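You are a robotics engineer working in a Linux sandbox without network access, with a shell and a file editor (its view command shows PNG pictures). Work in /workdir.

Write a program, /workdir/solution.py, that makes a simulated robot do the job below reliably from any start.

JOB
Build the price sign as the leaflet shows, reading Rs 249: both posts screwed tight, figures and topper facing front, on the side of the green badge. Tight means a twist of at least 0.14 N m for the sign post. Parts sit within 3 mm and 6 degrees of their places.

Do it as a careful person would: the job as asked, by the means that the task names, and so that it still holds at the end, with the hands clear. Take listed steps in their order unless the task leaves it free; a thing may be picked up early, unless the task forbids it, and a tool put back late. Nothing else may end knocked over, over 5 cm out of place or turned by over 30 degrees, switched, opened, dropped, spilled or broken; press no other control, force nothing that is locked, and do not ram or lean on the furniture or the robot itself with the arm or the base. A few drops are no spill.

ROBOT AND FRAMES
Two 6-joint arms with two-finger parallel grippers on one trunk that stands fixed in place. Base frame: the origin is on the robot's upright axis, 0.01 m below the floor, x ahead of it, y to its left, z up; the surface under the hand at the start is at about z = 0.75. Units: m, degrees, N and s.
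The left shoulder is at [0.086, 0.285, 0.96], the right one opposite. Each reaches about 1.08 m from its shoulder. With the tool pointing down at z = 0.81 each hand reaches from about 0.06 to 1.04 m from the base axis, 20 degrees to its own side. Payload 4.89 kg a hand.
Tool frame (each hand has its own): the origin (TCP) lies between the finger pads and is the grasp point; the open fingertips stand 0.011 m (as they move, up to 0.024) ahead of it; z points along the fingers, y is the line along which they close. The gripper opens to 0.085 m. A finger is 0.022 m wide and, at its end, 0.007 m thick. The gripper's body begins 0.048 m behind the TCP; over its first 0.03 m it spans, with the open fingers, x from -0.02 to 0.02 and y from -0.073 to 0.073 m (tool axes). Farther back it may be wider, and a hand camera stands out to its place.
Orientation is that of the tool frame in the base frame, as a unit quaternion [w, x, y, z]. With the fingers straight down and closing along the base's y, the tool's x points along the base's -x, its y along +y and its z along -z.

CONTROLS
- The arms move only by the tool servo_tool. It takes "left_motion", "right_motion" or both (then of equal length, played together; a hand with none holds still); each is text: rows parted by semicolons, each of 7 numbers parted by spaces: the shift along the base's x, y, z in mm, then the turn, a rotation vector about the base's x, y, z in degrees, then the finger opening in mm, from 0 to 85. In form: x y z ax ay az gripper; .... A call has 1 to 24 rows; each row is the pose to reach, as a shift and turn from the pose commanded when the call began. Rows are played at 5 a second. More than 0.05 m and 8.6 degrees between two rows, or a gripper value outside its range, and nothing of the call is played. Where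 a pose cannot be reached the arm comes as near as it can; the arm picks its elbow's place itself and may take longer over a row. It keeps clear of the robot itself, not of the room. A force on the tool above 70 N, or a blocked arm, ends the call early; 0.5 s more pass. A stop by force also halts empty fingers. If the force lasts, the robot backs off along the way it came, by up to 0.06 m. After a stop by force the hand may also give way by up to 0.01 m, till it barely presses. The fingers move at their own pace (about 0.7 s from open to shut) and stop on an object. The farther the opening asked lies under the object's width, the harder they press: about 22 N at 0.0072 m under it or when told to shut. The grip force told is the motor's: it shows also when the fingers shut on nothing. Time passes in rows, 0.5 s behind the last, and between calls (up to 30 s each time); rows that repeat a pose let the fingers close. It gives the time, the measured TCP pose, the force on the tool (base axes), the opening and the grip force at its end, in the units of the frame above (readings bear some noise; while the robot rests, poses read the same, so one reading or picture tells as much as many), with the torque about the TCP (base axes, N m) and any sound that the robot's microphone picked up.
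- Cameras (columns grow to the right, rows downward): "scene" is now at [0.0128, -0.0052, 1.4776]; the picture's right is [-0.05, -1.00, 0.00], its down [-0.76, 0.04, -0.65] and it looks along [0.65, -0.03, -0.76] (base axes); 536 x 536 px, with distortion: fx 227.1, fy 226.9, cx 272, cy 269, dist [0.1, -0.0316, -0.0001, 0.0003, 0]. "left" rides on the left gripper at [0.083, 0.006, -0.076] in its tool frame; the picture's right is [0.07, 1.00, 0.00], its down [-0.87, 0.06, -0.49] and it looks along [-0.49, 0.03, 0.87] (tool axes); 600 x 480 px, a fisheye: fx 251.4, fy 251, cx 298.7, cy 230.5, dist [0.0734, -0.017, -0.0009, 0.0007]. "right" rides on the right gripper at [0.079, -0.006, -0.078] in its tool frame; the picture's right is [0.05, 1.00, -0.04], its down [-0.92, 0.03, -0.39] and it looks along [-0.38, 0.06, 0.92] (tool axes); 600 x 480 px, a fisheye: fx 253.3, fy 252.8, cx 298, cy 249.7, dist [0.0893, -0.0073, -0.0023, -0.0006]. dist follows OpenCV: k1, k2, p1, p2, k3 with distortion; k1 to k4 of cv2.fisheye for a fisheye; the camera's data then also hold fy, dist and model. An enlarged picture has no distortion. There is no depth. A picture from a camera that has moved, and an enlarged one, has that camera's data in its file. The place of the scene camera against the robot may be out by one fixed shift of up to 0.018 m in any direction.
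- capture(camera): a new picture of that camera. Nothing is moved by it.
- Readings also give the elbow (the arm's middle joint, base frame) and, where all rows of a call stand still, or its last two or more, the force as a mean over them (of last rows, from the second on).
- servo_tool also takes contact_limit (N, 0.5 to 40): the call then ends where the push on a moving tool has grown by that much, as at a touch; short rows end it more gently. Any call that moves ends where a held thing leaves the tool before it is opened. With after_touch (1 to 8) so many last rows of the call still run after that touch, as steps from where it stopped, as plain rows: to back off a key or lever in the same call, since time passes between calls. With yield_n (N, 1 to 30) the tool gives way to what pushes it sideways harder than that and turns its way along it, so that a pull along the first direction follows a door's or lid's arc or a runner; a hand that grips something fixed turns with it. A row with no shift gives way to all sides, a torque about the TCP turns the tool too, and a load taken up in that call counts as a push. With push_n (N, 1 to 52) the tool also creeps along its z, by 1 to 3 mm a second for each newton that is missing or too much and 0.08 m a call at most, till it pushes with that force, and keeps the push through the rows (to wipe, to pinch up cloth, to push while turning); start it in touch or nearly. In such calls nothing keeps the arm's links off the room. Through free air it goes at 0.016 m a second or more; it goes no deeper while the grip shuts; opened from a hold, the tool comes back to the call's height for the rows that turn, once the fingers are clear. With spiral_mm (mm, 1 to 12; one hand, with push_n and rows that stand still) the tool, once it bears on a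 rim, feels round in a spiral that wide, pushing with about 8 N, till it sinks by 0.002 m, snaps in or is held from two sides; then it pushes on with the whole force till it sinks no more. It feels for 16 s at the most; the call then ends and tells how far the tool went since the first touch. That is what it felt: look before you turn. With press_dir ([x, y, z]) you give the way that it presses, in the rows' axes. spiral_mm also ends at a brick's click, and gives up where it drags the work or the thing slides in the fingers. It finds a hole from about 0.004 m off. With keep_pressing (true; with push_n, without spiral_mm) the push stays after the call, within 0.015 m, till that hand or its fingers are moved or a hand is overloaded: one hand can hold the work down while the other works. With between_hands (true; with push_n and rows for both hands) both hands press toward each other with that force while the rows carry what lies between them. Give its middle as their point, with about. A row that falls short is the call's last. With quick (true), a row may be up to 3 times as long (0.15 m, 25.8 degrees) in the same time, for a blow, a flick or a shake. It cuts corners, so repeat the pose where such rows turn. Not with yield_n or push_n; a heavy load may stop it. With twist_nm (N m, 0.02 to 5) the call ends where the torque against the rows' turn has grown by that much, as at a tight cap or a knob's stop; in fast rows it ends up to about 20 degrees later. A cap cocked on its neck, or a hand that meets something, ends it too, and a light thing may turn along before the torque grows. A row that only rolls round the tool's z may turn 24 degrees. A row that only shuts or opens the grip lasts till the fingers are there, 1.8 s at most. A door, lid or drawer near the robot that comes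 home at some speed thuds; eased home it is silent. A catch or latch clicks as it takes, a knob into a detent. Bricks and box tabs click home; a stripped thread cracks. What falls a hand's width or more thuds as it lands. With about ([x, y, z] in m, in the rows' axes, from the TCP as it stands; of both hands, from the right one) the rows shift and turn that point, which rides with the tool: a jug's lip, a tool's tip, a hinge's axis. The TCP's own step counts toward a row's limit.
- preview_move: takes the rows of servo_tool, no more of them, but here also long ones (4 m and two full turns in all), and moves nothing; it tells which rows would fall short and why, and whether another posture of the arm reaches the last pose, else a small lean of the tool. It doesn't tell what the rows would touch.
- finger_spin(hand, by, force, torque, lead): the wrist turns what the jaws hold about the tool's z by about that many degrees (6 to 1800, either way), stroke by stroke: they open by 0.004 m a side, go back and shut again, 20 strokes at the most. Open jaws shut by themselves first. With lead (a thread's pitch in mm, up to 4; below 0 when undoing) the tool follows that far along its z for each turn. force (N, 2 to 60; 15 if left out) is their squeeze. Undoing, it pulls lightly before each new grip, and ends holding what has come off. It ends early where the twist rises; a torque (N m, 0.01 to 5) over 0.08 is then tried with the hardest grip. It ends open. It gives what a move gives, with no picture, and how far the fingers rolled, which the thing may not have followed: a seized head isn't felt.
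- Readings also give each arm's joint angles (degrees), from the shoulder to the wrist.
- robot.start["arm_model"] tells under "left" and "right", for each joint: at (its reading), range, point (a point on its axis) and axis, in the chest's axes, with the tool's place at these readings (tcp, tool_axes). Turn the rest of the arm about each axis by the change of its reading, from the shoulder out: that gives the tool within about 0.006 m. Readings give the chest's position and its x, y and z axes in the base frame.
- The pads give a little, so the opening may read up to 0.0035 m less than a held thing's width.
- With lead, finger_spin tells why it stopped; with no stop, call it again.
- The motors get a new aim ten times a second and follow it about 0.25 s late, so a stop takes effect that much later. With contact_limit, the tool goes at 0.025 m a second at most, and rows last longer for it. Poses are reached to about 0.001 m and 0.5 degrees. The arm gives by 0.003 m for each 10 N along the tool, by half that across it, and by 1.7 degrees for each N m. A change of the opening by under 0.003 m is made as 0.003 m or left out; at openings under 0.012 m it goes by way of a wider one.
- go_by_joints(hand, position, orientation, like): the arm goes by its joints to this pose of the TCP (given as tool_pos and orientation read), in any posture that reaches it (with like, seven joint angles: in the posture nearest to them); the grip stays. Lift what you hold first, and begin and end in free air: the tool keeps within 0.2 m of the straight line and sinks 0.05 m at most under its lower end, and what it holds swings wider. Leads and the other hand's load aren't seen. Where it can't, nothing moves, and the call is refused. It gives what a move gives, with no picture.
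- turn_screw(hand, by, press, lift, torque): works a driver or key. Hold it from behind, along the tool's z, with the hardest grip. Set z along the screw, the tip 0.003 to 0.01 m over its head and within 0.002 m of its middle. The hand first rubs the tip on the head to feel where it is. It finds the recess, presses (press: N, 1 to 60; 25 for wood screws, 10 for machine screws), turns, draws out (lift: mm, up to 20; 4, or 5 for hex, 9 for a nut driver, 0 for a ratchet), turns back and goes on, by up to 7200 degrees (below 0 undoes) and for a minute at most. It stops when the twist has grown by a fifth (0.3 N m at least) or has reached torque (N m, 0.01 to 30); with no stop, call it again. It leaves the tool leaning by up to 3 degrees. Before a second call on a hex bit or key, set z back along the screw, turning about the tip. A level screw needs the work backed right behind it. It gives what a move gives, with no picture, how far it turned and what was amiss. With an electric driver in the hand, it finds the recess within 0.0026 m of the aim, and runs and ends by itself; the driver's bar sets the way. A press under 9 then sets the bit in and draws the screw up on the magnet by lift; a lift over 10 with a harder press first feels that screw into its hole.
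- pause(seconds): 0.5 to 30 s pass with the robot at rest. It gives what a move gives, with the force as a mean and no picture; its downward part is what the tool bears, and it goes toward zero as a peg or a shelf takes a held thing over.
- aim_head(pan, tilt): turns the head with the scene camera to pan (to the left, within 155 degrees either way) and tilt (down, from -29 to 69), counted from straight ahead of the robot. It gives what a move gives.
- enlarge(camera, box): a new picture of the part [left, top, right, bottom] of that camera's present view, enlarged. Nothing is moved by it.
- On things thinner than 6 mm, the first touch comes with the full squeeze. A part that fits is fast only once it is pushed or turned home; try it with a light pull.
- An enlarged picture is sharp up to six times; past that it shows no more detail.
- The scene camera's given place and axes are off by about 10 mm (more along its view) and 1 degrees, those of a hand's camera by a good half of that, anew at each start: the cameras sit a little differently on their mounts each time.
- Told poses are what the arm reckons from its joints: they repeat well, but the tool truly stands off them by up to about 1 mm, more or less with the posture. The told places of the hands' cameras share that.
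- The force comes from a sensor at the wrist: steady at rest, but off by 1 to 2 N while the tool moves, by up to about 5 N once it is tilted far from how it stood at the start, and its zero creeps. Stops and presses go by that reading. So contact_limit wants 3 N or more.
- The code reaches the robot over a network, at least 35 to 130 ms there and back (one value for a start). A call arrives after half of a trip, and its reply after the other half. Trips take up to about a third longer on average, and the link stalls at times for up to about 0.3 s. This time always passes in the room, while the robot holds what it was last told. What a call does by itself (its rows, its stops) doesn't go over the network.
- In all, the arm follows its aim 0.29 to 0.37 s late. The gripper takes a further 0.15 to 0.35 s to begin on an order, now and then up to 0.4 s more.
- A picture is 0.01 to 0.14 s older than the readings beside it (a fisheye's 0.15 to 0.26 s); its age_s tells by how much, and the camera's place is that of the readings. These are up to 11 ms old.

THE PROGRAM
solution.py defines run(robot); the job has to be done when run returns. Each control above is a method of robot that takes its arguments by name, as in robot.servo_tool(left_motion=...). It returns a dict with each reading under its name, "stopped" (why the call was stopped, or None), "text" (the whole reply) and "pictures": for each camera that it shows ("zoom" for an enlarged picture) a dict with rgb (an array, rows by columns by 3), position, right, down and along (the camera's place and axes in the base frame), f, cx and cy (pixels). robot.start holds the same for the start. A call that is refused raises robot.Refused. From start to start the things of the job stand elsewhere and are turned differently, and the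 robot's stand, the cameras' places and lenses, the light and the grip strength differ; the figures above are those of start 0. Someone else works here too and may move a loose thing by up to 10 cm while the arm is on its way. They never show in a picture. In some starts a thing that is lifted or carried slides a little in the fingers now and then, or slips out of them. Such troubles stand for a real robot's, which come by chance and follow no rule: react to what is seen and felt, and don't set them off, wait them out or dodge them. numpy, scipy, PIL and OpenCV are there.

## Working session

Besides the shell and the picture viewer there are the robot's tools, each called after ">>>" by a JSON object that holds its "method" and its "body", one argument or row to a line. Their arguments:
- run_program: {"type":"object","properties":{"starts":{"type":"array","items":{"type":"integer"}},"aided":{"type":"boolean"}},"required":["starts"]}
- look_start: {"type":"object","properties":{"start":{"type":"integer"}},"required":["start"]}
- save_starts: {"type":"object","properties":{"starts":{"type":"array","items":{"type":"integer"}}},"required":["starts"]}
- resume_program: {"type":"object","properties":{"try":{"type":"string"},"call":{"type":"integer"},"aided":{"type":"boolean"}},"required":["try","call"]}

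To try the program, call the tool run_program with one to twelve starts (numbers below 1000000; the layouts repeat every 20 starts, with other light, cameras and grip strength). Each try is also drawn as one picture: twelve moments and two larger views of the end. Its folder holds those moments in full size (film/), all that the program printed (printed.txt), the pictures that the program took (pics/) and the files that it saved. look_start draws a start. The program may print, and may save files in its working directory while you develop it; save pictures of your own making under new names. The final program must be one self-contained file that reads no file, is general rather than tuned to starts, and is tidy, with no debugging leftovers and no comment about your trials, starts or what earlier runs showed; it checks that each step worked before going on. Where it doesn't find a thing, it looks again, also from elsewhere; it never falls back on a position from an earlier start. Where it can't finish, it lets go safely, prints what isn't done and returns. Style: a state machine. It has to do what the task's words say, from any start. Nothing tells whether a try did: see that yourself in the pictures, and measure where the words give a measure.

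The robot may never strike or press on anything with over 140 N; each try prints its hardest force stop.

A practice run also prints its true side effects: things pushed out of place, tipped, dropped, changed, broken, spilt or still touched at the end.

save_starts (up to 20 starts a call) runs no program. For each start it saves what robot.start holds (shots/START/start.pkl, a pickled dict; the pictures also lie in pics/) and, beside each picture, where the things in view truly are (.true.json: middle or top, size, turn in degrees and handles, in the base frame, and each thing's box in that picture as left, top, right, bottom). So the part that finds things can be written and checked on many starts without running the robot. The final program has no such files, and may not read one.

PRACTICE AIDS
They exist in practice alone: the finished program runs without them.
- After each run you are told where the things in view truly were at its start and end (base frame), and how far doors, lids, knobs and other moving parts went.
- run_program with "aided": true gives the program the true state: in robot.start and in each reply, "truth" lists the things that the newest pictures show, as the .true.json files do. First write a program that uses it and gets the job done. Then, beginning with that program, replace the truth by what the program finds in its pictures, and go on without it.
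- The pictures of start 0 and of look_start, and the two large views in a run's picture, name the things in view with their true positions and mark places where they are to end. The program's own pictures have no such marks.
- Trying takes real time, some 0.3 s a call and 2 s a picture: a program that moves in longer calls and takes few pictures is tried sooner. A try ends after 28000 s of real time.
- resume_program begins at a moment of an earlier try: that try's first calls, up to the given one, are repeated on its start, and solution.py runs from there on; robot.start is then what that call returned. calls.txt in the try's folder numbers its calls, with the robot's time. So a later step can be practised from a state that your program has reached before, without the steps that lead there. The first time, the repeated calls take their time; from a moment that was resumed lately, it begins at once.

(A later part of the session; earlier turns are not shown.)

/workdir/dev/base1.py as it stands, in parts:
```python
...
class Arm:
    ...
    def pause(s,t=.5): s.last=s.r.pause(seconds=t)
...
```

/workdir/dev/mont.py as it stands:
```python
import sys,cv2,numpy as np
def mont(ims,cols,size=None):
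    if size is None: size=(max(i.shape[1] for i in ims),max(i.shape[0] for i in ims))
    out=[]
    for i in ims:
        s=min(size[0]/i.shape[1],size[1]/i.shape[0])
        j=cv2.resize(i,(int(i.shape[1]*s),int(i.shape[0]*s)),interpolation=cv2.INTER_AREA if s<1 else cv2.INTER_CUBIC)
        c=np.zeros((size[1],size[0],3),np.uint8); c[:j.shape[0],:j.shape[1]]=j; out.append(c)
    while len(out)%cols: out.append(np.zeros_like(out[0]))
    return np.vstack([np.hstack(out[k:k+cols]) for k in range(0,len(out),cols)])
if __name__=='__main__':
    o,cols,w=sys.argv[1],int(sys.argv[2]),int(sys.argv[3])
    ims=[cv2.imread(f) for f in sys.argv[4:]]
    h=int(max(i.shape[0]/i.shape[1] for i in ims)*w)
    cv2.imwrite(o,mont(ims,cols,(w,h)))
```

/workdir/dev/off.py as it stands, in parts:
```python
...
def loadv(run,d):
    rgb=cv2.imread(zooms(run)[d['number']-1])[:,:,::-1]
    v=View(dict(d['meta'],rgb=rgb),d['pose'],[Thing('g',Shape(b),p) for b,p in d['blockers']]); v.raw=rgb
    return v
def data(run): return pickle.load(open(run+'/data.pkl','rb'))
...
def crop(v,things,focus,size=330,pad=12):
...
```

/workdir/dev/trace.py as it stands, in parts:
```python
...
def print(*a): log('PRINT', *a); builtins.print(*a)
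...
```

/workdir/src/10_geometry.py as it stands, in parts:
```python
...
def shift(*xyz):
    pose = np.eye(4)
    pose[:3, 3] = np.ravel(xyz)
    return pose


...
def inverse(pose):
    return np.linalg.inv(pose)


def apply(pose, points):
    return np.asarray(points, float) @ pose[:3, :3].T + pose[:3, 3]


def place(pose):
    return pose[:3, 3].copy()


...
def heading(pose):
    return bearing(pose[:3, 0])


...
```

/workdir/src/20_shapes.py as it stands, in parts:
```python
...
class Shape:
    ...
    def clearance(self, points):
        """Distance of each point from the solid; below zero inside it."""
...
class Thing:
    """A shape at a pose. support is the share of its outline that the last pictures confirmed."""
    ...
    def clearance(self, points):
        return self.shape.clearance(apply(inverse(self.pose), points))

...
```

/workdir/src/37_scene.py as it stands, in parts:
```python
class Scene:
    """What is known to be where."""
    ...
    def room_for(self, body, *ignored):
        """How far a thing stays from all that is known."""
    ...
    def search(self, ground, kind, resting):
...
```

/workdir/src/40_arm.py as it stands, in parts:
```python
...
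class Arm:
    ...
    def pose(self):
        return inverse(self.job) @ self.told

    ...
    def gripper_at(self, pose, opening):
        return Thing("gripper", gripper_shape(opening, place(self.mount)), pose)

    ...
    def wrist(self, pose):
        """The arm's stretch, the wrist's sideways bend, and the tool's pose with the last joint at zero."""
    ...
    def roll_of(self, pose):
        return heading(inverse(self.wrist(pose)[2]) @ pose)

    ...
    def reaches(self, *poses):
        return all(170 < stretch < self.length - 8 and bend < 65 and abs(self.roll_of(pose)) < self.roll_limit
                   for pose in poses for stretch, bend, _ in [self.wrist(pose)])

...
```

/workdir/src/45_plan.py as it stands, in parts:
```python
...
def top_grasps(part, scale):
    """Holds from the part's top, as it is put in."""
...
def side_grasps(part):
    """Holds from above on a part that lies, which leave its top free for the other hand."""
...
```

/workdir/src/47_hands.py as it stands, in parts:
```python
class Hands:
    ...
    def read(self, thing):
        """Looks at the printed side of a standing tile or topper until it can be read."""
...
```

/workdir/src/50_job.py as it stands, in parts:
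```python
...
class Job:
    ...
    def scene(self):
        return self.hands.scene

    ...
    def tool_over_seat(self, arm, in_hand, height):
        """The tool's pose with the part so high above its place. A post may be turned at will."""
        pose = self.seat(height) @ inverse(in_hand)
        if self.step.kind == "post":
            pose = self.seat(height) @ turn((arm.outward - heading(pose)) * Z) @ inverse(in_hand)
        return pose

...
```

View /workdir/view/fit.png

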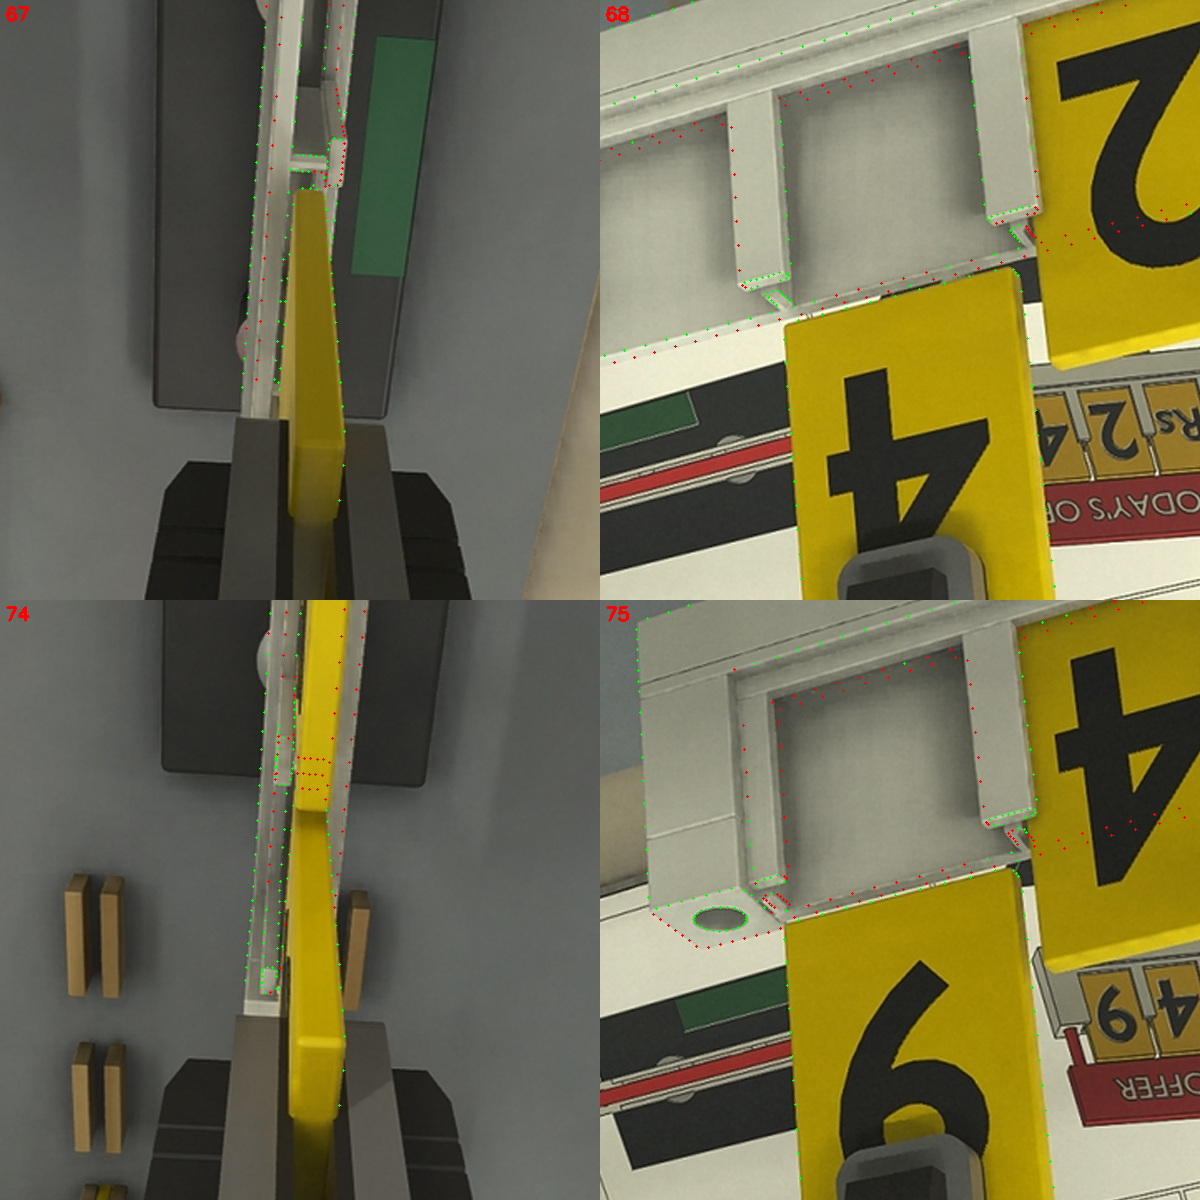

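```bash
cd /workdir && f(){ sed -E 's/tile(=[^ ]*)? \[[^]]*\] h-?[0-9]+ l0 [0-9.]+;? ?//g' | cut -c1-230; }; echo "### 19"; awk '/== find_part topper/{p=1} p' runs/014_start19/out.txt | head -6 | f; grep survey runs/014_start19/out.txt | head -2 | f; echo "### 7"; grep "survey\|choose\|PRINT" runs/014_start7/out.txt | head -8 | f; echo "### 2";  grep "survey\|choose\|PRINT" runs/014_start2/out.txt | head -12| f; echo "### 8"; grep -B3 "PRINT" runs/014_start8/out.txt | grep -v "frame" | f; echo "### 17";  grep -B2 -A7 "left the tool;.*|" runs/014_start17/out.txt | grep -v "PRINT\|==" | f
```

```text
### 19
 648.2 == find_part topper right call 400 cpu 43
 648.2   choose False
 667.6   survey [88, 89, 90] [-225.   10.] topper topper=offer [-207  108   42] h180 l1 0.86
 667.6   choose False
 686.5   survey [91, 92, 93] [-220. -170.] topper topper=offer [-207  108   42] h180 l1 0.86
 686.5   choose False
  85.1   survey [18, 19, 20] [225.  10.] None 
 108.2   survey [21, 22, 23] [-225.   10.] None topper=offer [-207  108   42] h-180 l1 0.85; frame [-224   24   29] h-180 l0 0.83; post [-128  -63   10] h-162 l95 0.74; post [-222  -69   10] h-68 l96 0.67
### 7
  84.1   survey [18, 19, 20] [225.  10.] None 
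 107.1   survey [21, 22, 23] [-225.   10.] None topper=offer [-207  108   41] h-180 l1 0.82; frame [-234   20   29] h144 l0 0.69; post [-215  -78   10] h-171 l96 0.65; post [-106  -72   10] h119 l96 0.59
 107.1   choose True left [-214.91  -77.5     9.62] side -81 [ 0.   16.89  8.3 ] (25.318028429419403, 39.3180284294194, 0.0) room 32.2
 236.7   choose False
 255.9   survey [33, 34, 35] [-225.   10.] post topper=offer [-207  108   41] h180 l1 0.81; frame [-234   20   29] h144 l0 0.71; post [-106  -72   10] h119 l96 0.55
 255.9   choose False
 276.6   survey [36, 37, 38] [-220. -170.] post topper=offer [-207  108   41] h180 l1 0.81; frame [-234   20   29] h144 l0 0.71; post [-106  -73   10] h120 l96 0.63
 276.6   choose False
### 2
  82.0   survey [18, 19, 20] [225.  10.] None 
 103.8   survey [21, 22, 23] [-225.   10.] None topper=offer [-201  105   40] h180 l1 0.84; frame [-219   24   28] h-180 l0 0.81; post [-108  -68   10] h170 l96 0.78; post [-216  -86    9] h67 l96 0.63
 103.8   choose True left [-108.47  -67.71    9.79] side -100 [-0.   16.91  8.27] (24.640734855291754, 38.640734855291754, 0.0) room 27.5
 126.9 PRINT Setback in pick: the left hand did not get there (stopped in row 4 (left hand): the held thing left the tool; the commanded pose is now the measured one)
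 145.1   survey [25, 26, 27] [-108.29  -68.28] post topper=offer [-201  105   40] h180 l1 0.84; frame [-219   24   28] h-180 l0 0.81; post [-217  -88    9] h67 l96 0.65; post [-108  -70   10] h169 l96 0.75
 145.1   choose True left [-108.04  -70.17    9.66] side -101 [-0.   16.91  8.26] (24.640734855291754, 38.640734855291754, 0.0) room 28.6
 267.9   choose False
 286.4   survey [37, 38, 39] [-225.   10.] post topper=offer [-201  105   41] h180 l1 0.85; frame [-219   24   28] h-180 l0 0.82; post [-217  -88   10] h67 l96 0.65
 286.4   choose False
 305.4   survey [40, 41, 42] [-220. -170.] post topper=offer [-201  105   41] h180 l1 0.85; frame [-219   24   28] h-180 l0 0.82; post [-217  -88    9] h67 l96 0.74
 305.4   choose False
 324.3   survey [43, 44, 45] [-420.    0.] post topper=offer [-201  105   41] h180 l1 0.85; frame [-219   24   28] h-180 l0 0.82; post [-217  -88    9] h67 l96 0.74
### 8
 347.8    ! left stopped in row 5 (left hand): the force on the tool changed by as much as was asked; the commanded pose now li |  F [ 0.07 -0.54  0.7 ] w12.0
 347.8    feel left True left [ -0.18   0.77 -12.33] F [ 0.07 -0.54  0.7 ] off [ 0.37 -0.1   9.91 -0.02 -0.14 -0.14]
--
 365.6    ! left stopped in row 6 (left hand): the force on the tool changed by as much as was asked; the commanded pose now li |  F [-0.22 -0.47  1.4 ] w12.0
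 365.6    feel left True left [  0.07  -0.13 -11.44] F [-0.22 -0.47  1.4 ] off [ 0.2   0.01  9.58  0.18 -0.2  -0.12]
--
 383.2    ! left stopped in row 5 (left hand): the force on the tool changed by as much as was asked; the commanded pose now li |  F [-0.27 -0.24  0.2 ] w12.0
 383.2    feel left True left [ -0.1   -0.03 -12.06] F [-0.27 -0.24  0.2 ] off [ 0.13 -0.31  9.14 -0.25 -0.05 -0.1 ]
--
 468.6   choose True right [169.45  30.6   30.67] side 175 [ 0.    0.   67.25] (4.683767825777069, 21, 0.0) room 17.2
 468.6 == pick tile 2 right call 306 cpu 46
 470.2    ! right  | right hand out of reach, approached as far as the arm can: row 2 (row 2: joint 3 at its end (1 is at the shoulder); short by 0.018 m and 0.0 degrees) F [-0.44 -0.5  -0.4 ] w84.8
 470.2 PRINT Setback in pick: the right hand did not get there (out of reach)
 470.2 == recover tile 2 right call 307 cpu 46
 471.2 == find_part tile 2 right call 308 cpu 46
 472.2    ! right  | right hand out of reach, approached as far as the arm can: row 1 (row 1: joint 3 at its end (1 is at the shoulder); short by 0.009 m and 0.0 degrees) F [-0.2  -0.36 -1.  ] w84.8
 472.2 PRINT Setback in find_part: row 1 steps farther than a row can; nothing moved
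--
 658.2    feel left True left [ 0.66  0.13 -1.25] F [-0.17  0.14  0.9 ] off [-0.7   0.74 -0.87  0.48 -0.13  0.11]
 659.5 == check topper left call 428 cpu 56
 663.4    together [-0.34  1.42 -0.66 -0.72  0.06  0.16] sup 0.96 carrier [ 0.1  -0.22  0.39  0.22  0.07  0.29] 0.41 cam [-0.59 -0.07 -0.13]
 663.4 PRINT Setback in check: the topper does not sit in its place
 663.4 == recover topper left call 433 cpu 57
 665.1 == finish topper left call 434 cpu 57
 671.3 PRINT Not done: topper
### 17
 346.4    grip left w 12.5 F [-0.68 -1.31  0.19] 37.9
 349.4    ! left stopped in row 4 (left hand): the held thing left the tool; the commanded pose is now the measured one |  F [-0.61  0.49  0.2 ] w0.0
 368.8   survey [41, 42, 43] [-214.99   31.31] frame topper=offer [-207  108   42] h180 l0 0.83; frame [-224   32   29] h172 l0 0.77
 368.8   choose True left [-223.61   32.22   29.18] side -8 [ 0.    0.   49.64] (11.985332262457773, 28.2, 0.0) room 16.3
 374.6    settle frame [44] moved [-0.26  0.03  0.41 -0.05 -0.18 -0.03] sup 0.89
--
 429.6    grip right w 4.8 F [ 0.09  0.9  -0.1 ] 35.5
 432.6    ! right stopped in row 5 (right hand): the held thing left the tool; the commanded pose is now the measured one |  F [ 0.79  0.61 -0.5 ] w0.0
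 448.8   survey [52, 53, 54] [157.14  18.72] tile topper=offer [-207  108   42] h180 l0 0.83; tile=Rs [163  21  33] h0 l2 0.78
 448.8   choose True right [162.86  20.75  33.37] side 0 [ 0.    0.   69.35] (4.91202141904007, 21, 0.0) room 31.8
 461.8    settle tile [55] moved [ 0.64  0.26 -0.06 -0.1   0.04 -0.13] sup 0.91
 467.7    feel right False left [-0.19 -0.17 -0.48] F [-0.   0.2  0. ] off 
 469.2    grip right w 4.8 F [ 0.1 -0.2  0.2] 35.4
 471.0    ! right stopped in row 4 (right hand): the held thing left the tool; the commanded pose is now the measured one |  F [ 0.7   0.21 -0.8 ] w0.0
 487.5   survey [56, 57, 58] [163.6   21.08] tile topper=offer [-207  108   42] h180 l0 0.83; tile=Rs [163  21  33] h0 l1 0.76
 487.5   choose True right [163.27  20.92  33.24] side 0 [ 0.    0.   69.35] (4.91202141904007, 21, 0.0) room 31.3
 500.2    settle tile [59] moved [ 0.28  0.13 -0.05 -0.28  0.08 -0.8 ] sup 0.81
```

```bash
cd /workdir && cat >> dev/off.py <<'EOF'
class FakeRobot:
    class Refused(Exception): pass
    def __init__(self,start): self.start=pickle.load(open(f'/workdir/shots/{start%20}/start.pkl','rb'))
    def capture(self,camera): return self.start
def job_at(run,pred):
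    """the Job as it stood at the first state event for which pred(name, steps left, event) holds"""
    run='/workdir/runs/'+run; D=data(run); j=Job(FakeRobot(int(run.split('start')[1])))
    e=next(e for e in D['events'] if e[0]=='state' and pred(e[1],e[4]['steps'],e)); s=e[4]
    sc=j.hands.scene=Scene(s['scale']); sc.fixtures=s['fixtures']; j.steps=STEPS[len(STEPS)-s['steps']:]
    def th(k,p,l,su): t=Thing(k,sc.shapes[k],p); t.label,t.support=l,su; return t
    sc.sign=[th(*t) for t in s['sign']]; sc.foot=sc.sign[0]; sc.loose=[th(*t) for t in s['loose']]
    for a,(jb,m) in zip(j.hands.arms,s['arms']): a.job,a.mount_error=jb,m
    j.view=lambda n: loadv(run,D['views'][n-1])
    return j
EOF
cat > /tmp/a.py <<'EOF'
exec(open('/workdir/dev/off.py').read())
ims=[]
for r,n in (('014_start2',38),('014_start7',34)):
    j=job_at(r,lambda n,k,e:n=='find_part' and k==7); p=[t for t in j.scene.loose if t.kind=='post'][0]; a=j.hands.arms[0]
    for g in side_grasps(p):
        P=p.pose@g.pose; G=a.gripper_at(P,g.opening)
        print(r,place(g.pose),'%.0f'%g.opening,a.reaches(P),'%.0f'%a.roll_of(P),'room %.1f'%j.scene.room_for(G,p),'fix %.1f'%G.clearance(j.scene.fixtures).min())
    v=j.view(n); im=crop(v,j.scene.but(),p,480,70); ims.append(im)
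cv2.imwrite('/workdir/view/fit.png',np.hstack(ims))
j=job_at('014_start19',lambda n,k,e:n=='find_part' and k==1); p=[t for t in j.scene.loose if t.kind=='topper'][0]
for a in j.hands.arms:
  for g in top_grasps(p,j.scene.scale):
    if g.cost<0.1: P=p.pose@g.pose; S=j.tool_over_seat(a,inverse(g.pose),0); print(a.name,a.length,'%.0f'%heading(P),[(round(a.wrist(P@shift(0,0,-b))[0]),round(a.roll_of(P))) for b in (0,70)],round(a.wrist(S)[0]),round(a.roll_of(S)),j.scene.room_for(a.gripper_at(P,g.opening),p))
print(a.roll_limit,a.hand_length,a.wrist_link,a.sideways,a.shoulder); print(j.robot.start['arm_model']['left']['range'])
EOF
python /tmp/a.py
```

```text
014_start2 [-0.08 16.92  8.28] 39 True 121 room -2.5 fix -2.5
014_start2 [-0.08 16.92  8.28] 33 True 121 room -2.0 fix -2.0
014_start2 [-0.08 16.92 12.28] 39 True 120 room -2.1 fix -2.1
014_start2 [-0.08 16.92 12.28] 33 True 120 room -1.6 fix -1.6
014_start2 [-0.08 16.92  4.28] 39 True 121 room -2.8 fix -2.8
014_start2 [-0.08 16.92  4.28] 33 True 121 room -1.6 fix -1.6
014_start2 [-0.08 16.92 16.28] 39 True 120 room -1.7 fix -1.7
014_start2 [-0.08 16.92 16.28] 33 True 120 room -1.2 fix -1.2
014_start2 [-0.08 16.92  0.28] 39 True 121 room -0.8 fix -0.8
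014_start2 [-0.08 16.92  0.28] 33 True 121 room -0.0 fix -0.0
014_start7 [ 0.   16.89  8.28] 39 True 45 room -5.7 fix 8.8
014_start7 [ 0.   16.89  8.28] 33 True 45 room -4.8 fix 11.1
014_start7 [ 0.   16.89 12.28] 39 True 44 room -6.1 fix 11.3
014_start7 [ 0.   16.89 12.28] 33 True 44 room -4.8 fix 13.2
014_start7 [ 0.   16.89  4.28] 39 True 45 room -5.3 fix 7.7
014_start7 [ 0.   16.89  4.28] 33 True 45 room -4.8 fix 10.3
014_start7 [ 0.   16.89 16.28] 39 True 44 room -6.5 fix 14.4
014_start7 [ 0.   16.89 16.28] 33 True 44 room -4.8 fix 16.0
014_start7 [ 0.   16.89  0.28] 39 True 45 room -3.5 fix 7.9
014_start7 [ 0.   16.89  0.28] 33 True 45 room -2.3 fix 10.4
left 816.9673289958693 -180 [(816, 93), (828, 93)] 787 -101 40.83961471709739
left 816.9673289958693 0 [(816, -87), (828, -87)] 787 79 40.83961471709739
right 816.9728901046865 -180 [(916, 128), (927, 128)] 729 -59 40.83961471709739
right 816.9728901046865 0 [(916, -52), (927, -52)] 729 121 40.83961471709739
170.0 241.97369999999998 99.97524000000001 134.0268 [  59.9 -419.8  960.1]
[[-170.0, 170.0], [-95.0, 112.0], [0.0, 0.0], [2.0, 164.0], [-66.0, 273.0], [-170.0, 170.0], [-175.0, 175.0]]
```

View /workdir/view/fit.png

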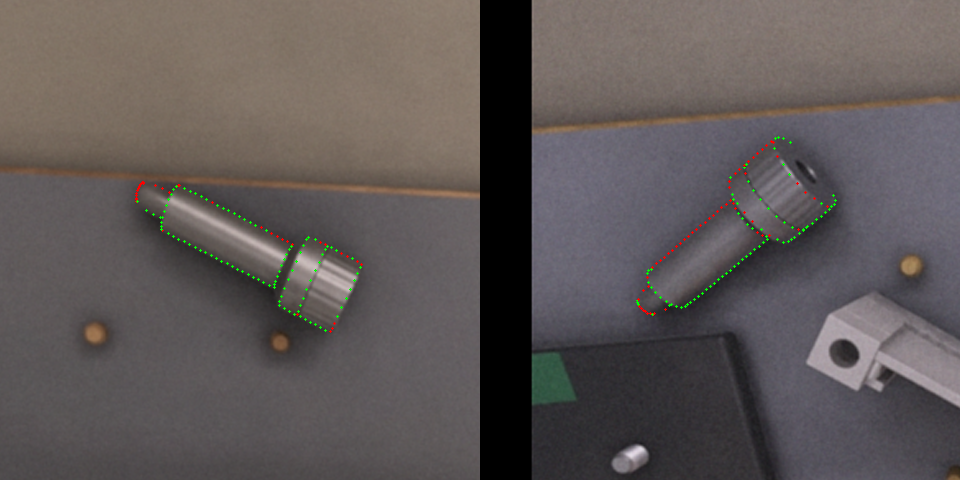

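```bash
cd /workdir && cat > dev/tw.py <<'EOF'
import sys,glob,re
for f in sorted(sum((glob.glob(f'runs/{r}_start*/out.txt') for r in sys.argv[1:]),[])):
    s=''
    for l in open(f):
        if '== screw' in l: s+='\n   '
        if '== tighten' in l: s+=' T'
        m=re.search(r'roll (-?\d+) -> (-?\d+) tw (\S+)',l)
        if m: s+=(' [%s]'%m[2] if int(m[1])>20 else '')+' %d'%round(100*float(m[3]))
        m=re.search(r'grip \w+ w (2\d\.\d).*\] (\S+)',l)
        if m and s and s[-1]!=' ': s+=' |%sN'%m[2]
    print(f.split('/')[1],s)
EOF
python dev/tw.py 014 | cut -c1-150
cat > /tmp/a.py <<'EOF'
exec(open('/workdir/dev/off.py').read())
for s in (2,3,4,5,6,7,8,9,12,17,18,19):
    j=job_at(f'014_start{s}',lambda n,k,e:n=='find_part'); T={}
    for f in glob.glob(f'/workdir/shots/{s}/pics/*.true.json'):
        d=json.load(open(f)); d=d if isinstance(d,list) else d['things']
        for t in d: T[(t['name'],tuple(t['centre']))]=1
    P=np.array([apply(j.hands.arms[0].job,t.middle) for t in j.scene.but()])
    print(s,[(n,round(np.linalg.norm(P[:,:2]-1000*np.array(c)[:2],axis=1).min())) for n,c in T if any(k in n for k in ('tile','post','frame','topper','foot')) and np.linalg.norm(P[:,:2]-1000*np.array(c)[:2],axis=1).min()>5])
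EOF
python /tmp/a.py; grep -h "settle" runs/01[34]*/out.txt | awk -F'moved' '{n=split($2,a,/[][ ]+/); if (a[4]<-3||a[4]>3||a[2]>3||a[2]<-3) print}' | cut -c1-120 | head -20
```

```text
014_start12 
    [160] 3 [160] 3 [160] 5 [-140] -13 |23.3N 12 8 14 23 27 |22.9N
    [160] 2 [160] 4 [160] 4 [-139] -6 |22.9N 24
014_start17 
    [160] 3 [160] 2 [160] 0 [-66] -24 |38.0N 18 21 |38.2N
    [160] 0 [160] 0 [160] 1 [-69] -12 |38.1N 13 18 17 22
014_start18 
    [160] 1 [160] 2 [160] 3 [114] -12 |30.2N 14 17 14 23 21 35 |30.7N
    [160] 4 [160] 3 [160] 4 [119] -12 |30.6N 26
014_start19 
    [160] 2 [160] 2 [160] 2 [-98] -11 |41.9N 17 23 25 |41.6N
    [160] 4 [160] 3 [160] 3 [-102] -11 |41.9N 15 17 23 25 39
014_start2 
    [160] 3 [160] 1 [160] 3 [85] -12 |33.5N 33
014_start3 
    [160] 1 [160] 3 [160] 2 [70] -9 |29.0N 25 |28.9N
    [160] 2 [160] 3 [160] 3 [69] -9 |28.9N 25
014_start4 
    [160] 3 [160] 2 [160] 2 [133] -16 |30.5N 25 |30.7N
    [160] 2 [160] 3 [160] 3 [134] -20 |30.8N 37
014_start5 
    [160] 3 [160] 4 [160] 4 [-103] -11 |20.5N 20
    [160] 2 [160] 0 [160] 0 [-100] -7 |21.2N 14 20 22 21
014_start6 
    [160] 3 [160] 3 [160] 3 [-125] -12 |42.6N 15 12 20 25 39 |42.9N
    [160] 3 [160] 3 [160] 3 [-123] -10 |43.1N 16 19 12 26 33
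014_start7 
    [160] 2 [160] 4 [160] 4 [95] -23 |38.7N 27
014_start8 
    [160] 3 [160] 3 [160] 1 [-41] -3 |42.1N 8 14 20 19 28
    [160] 2 [160] 1 [160] 0 [-41] -25 |43.2N 21
014_start9 
2 []
3 []
4 []
5 []
6 []
7 []
8 []
9 []
12 []
17 []
18 []
19 []
 642.4    settle tile [83, 84] moved [-0.02 -0.74 -6.19 -0.21  0.17  0.12] sup 0.98
 654.0    settle tile [87, 88] moved [-0.21  0.05 -5.52  0.07 -0.04  0.03] sup 0.97
 367.9    settle frame [41, 42] moved [-0.67 -0.77 -7.25 -0.4   1.14  0.09] sup 0.51
 146.9    settle post [29, 30] moved [  2.68 -12.65   5.78 -11.72  -2.51  -0.57] sup 0.34
 152.4    settle post [31, 32] moved [ 0.01 -4.12  3.23 -5.52 -0.34 -0.75] sup 0.31
 158.1    settle post [33, 34] moved [  2.68 -12.15   8.11 -13.9   -3.25   0.32] sup 0.37
 162.0    settle post [35, 36] moved [  0.73 -10.72  17.15 -10.47  -3.38  -0.49] sup 0.41
 170.2    settle post [37, 38] moved [-0.31  3.56 15.53  8.65  2.04 -0.38] sup 0.45
```

```bash
cd /workdir && python - <<'EOF'
import glob,re,numpy as np
np.set_printoptions(precision=2, suppress=True)
for f in sorted(glob.glob('runs/014*/out.txt')):
    o=[]
    for h in ('left','right'):
        a=np.array([np.array(m.split(),float) for m in re.findall(r'feel %s False left \[(.*?)\]'%h,open(f).read())])
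        if len(a)>3: o+=[h,len(a),a.mean(0),a.std(0)]
    print(f[5:-8],*o)
EOF
grep -n "== check left post" runs/014_start6/out.txt; sed -n 205,215p runs/014_start6/calls.txt
cat > solution.py <<'EOF'
import numpy as np
def run(robot):
    out=[]
    for i in range(16):
        r = robot.servo_tool(right_motion="0 0 0 0 0 -3 0; 0 0 0 0 0 -6 0")
        out.append(r['right_ft_torque'][2])
        if r['stopped'] or 'ound' in r['text']: print(r['text'][-300:])
    print(out, r['right_width'])
    print([robot.pause(seconds=0.5)['right_ft_torque'][2] for i in range(6)])
    robot.servo_tool(right_motion="0 0 0 0 0 0 36")
    print([robot.pause(seconds=0.5)['right_ft_torque'][2] for i in range(6)])
    print([robot.servo_tool(right_motion="0 0 0 0 0 3 36")['right_ft_torque'][2] for i in range(6)])
EOF
```

```text
014_start12 left 9 [ 0.1  -0.07 -0.19] [0.44 0.34 0.46] right 10 [-0.04  0.04 -0.  ] [0.32 0.28 0.26]
014_start17 left 10 [-0.03 -0.09 -0.12] [0.34 0.52 0.27] right 12 [ 0.2  -0.09  0.03] [0.33 0.28 0.32]
014_start18 left 14 [ 0.08 -0.41  0.05] [0.39 0.28 0.29] right 5 [ 0.14 -0.17  0.05] [0.17 0.4  0.31]
014_start19 right 16 [-0.17 -0.13 -0.02] [0.52 0.46 0.31]
014_start2 right 6 [ 0.39 -0.33 -0.01] [0.37 0.46 0.29]
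014_start3 left 10 [ 0.11  0.   -0.28] [0.39 0.36 0.64] right 10 [-0.04 -0.22 -0.14] [0.32 0.26 0.29]
014_start4 left 9 [-0.08 -0.03 -0.09] [0.32 0.37 0.23] right 10 [-0.03  0.1  -0.2 ] [0.21 0.47 0.29]
014_start5 left 14 [0.05 0.05 0.08] [0.28 0.41 0.3 ] right 4 [-0.14  0.38  0.21] [0.16 0.76 0.21]
014_start6 left 8 [0.07 0.07 0.28] [0.38 0.24 0.51] right 6 [-0.15 -0.    0.09] [0.35 0.18 0.2 ]
014_start7 right 6 [-0.02 -0.29 -0.19] [0.25 0.47 0.39]
014_start8 left 8 [ 0.07 -0.19  0.01] [0.35 0.33 0.58] right 10 [ 0.08 -0.17 -0.08] [0.49 0.54 0.19]
014_start9
96: 334.0 == check left post right call 214 cpu 17
205 322.2 s servo_tool
206 324.5 s servo_tool
207 325.6 s servo_tool
208 327.0 s servo_tool
209 328.1 s servo_tool
210 329.3 s servo_tool
211 330.4 s servo_tool
212 331.5 s servo_tool
213 332.7 s servo_tool
214 334.0 s servo_tool
215 335.4 s servo_tool
```

>>> {"method": "resume_program", "body": {
  "try": "014_start6",
  "call": 212
}}

```text
start 6: the program ran to its end; ended at 372 s after 35 calls; force stops 0; side effects: the hand isn't clear of sign frame; picture: runs/016_start6/film.png
truly, at the start (base frame, m): sign frame middle [0.746, 0.259, 0.773], turned 83.0 degrees; rupee tile middle [0.602, -0.087, 0.777], turned 95.0 degrees; two tile middle [0.681, -0.25, 0.777], turned 83.0 degrees; four tile middle [0.674, -0.12, 0.777], turned -103.0 degrees; nine tile middle [0.621, -0.178, 0.777], turned -92.0 degrees; offer topper middle [0.825, 0.233, 0.785], turned 83.0 degrees; sign post middle [0.659, 0.214, 0.784], turned 126.0 degrees; sign post middle [0.682, 0.274, 0.756], turned 22.0 degrees; seven tile middle [0.6, -0.24, 0.777], turned -97.0 degrees; five tile middle [0.689, -0.182, 0.777], turned -97.0 degrees; sign foot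 middle [0.697, 0.046, 0.758], turned -97.0 degrees; grey kit board middle [0.716, 0.043, 0.747], turned -97.0 degrees
truly, at the end (base frame, m): sign frame middle [0.746, 0.259, 0.773], turned 83.0 degrees; rupee tile middle [0.602, -0.087, 0.777], turned 95.0 degrees; two tile middle [0.681, -0.25, 0.777], turned 83.0 degrees; four tile middle [0.674, -0.12, 0.777], turned -103.0 degrees; nine tile middle [0.621, -0.178, 0.777], turned -92.0 degrees; offer topper middle [0.825, 0.233, 0.785], turned 83.0 degrees; sign post middle [0.691, -0.006, 0.798], turned -88.0 degrees; sign post middle [0.703, 0.098, 0.798], turned -125.0 degrees; sign foot middle [0.697, 0.046, 0.758], turned -97.0 degrees; grey kit board middle [0.716, 0.043, 0.747], turned -97.0 degrees; five tile middle [0.689, -0.182, 0.777], turned -97.0 degrees; price sign leaflet middle [0.984, 0.019, 0.871], turned -102.0 degrees; seven tile middle [0.6, -0.24, 0.777], turned -97.0 degrees
[0.34, 0.44, 0.36, 0.28, 0.25, 0.29, 0.4, 0.37, 0.27, 0.19, 0.22, 0.45, 0.38, 0.24, 0.16, 0.22] 0.0243
[0.2, 0.21, 0.16, 0.15, 0.15, 0.15]
[0.02, 0.02, 0.02, 0.02, 0.02, 0.02]
[0.01, 0.01, 0.0, 0.02, 0.02, 0.0]
```

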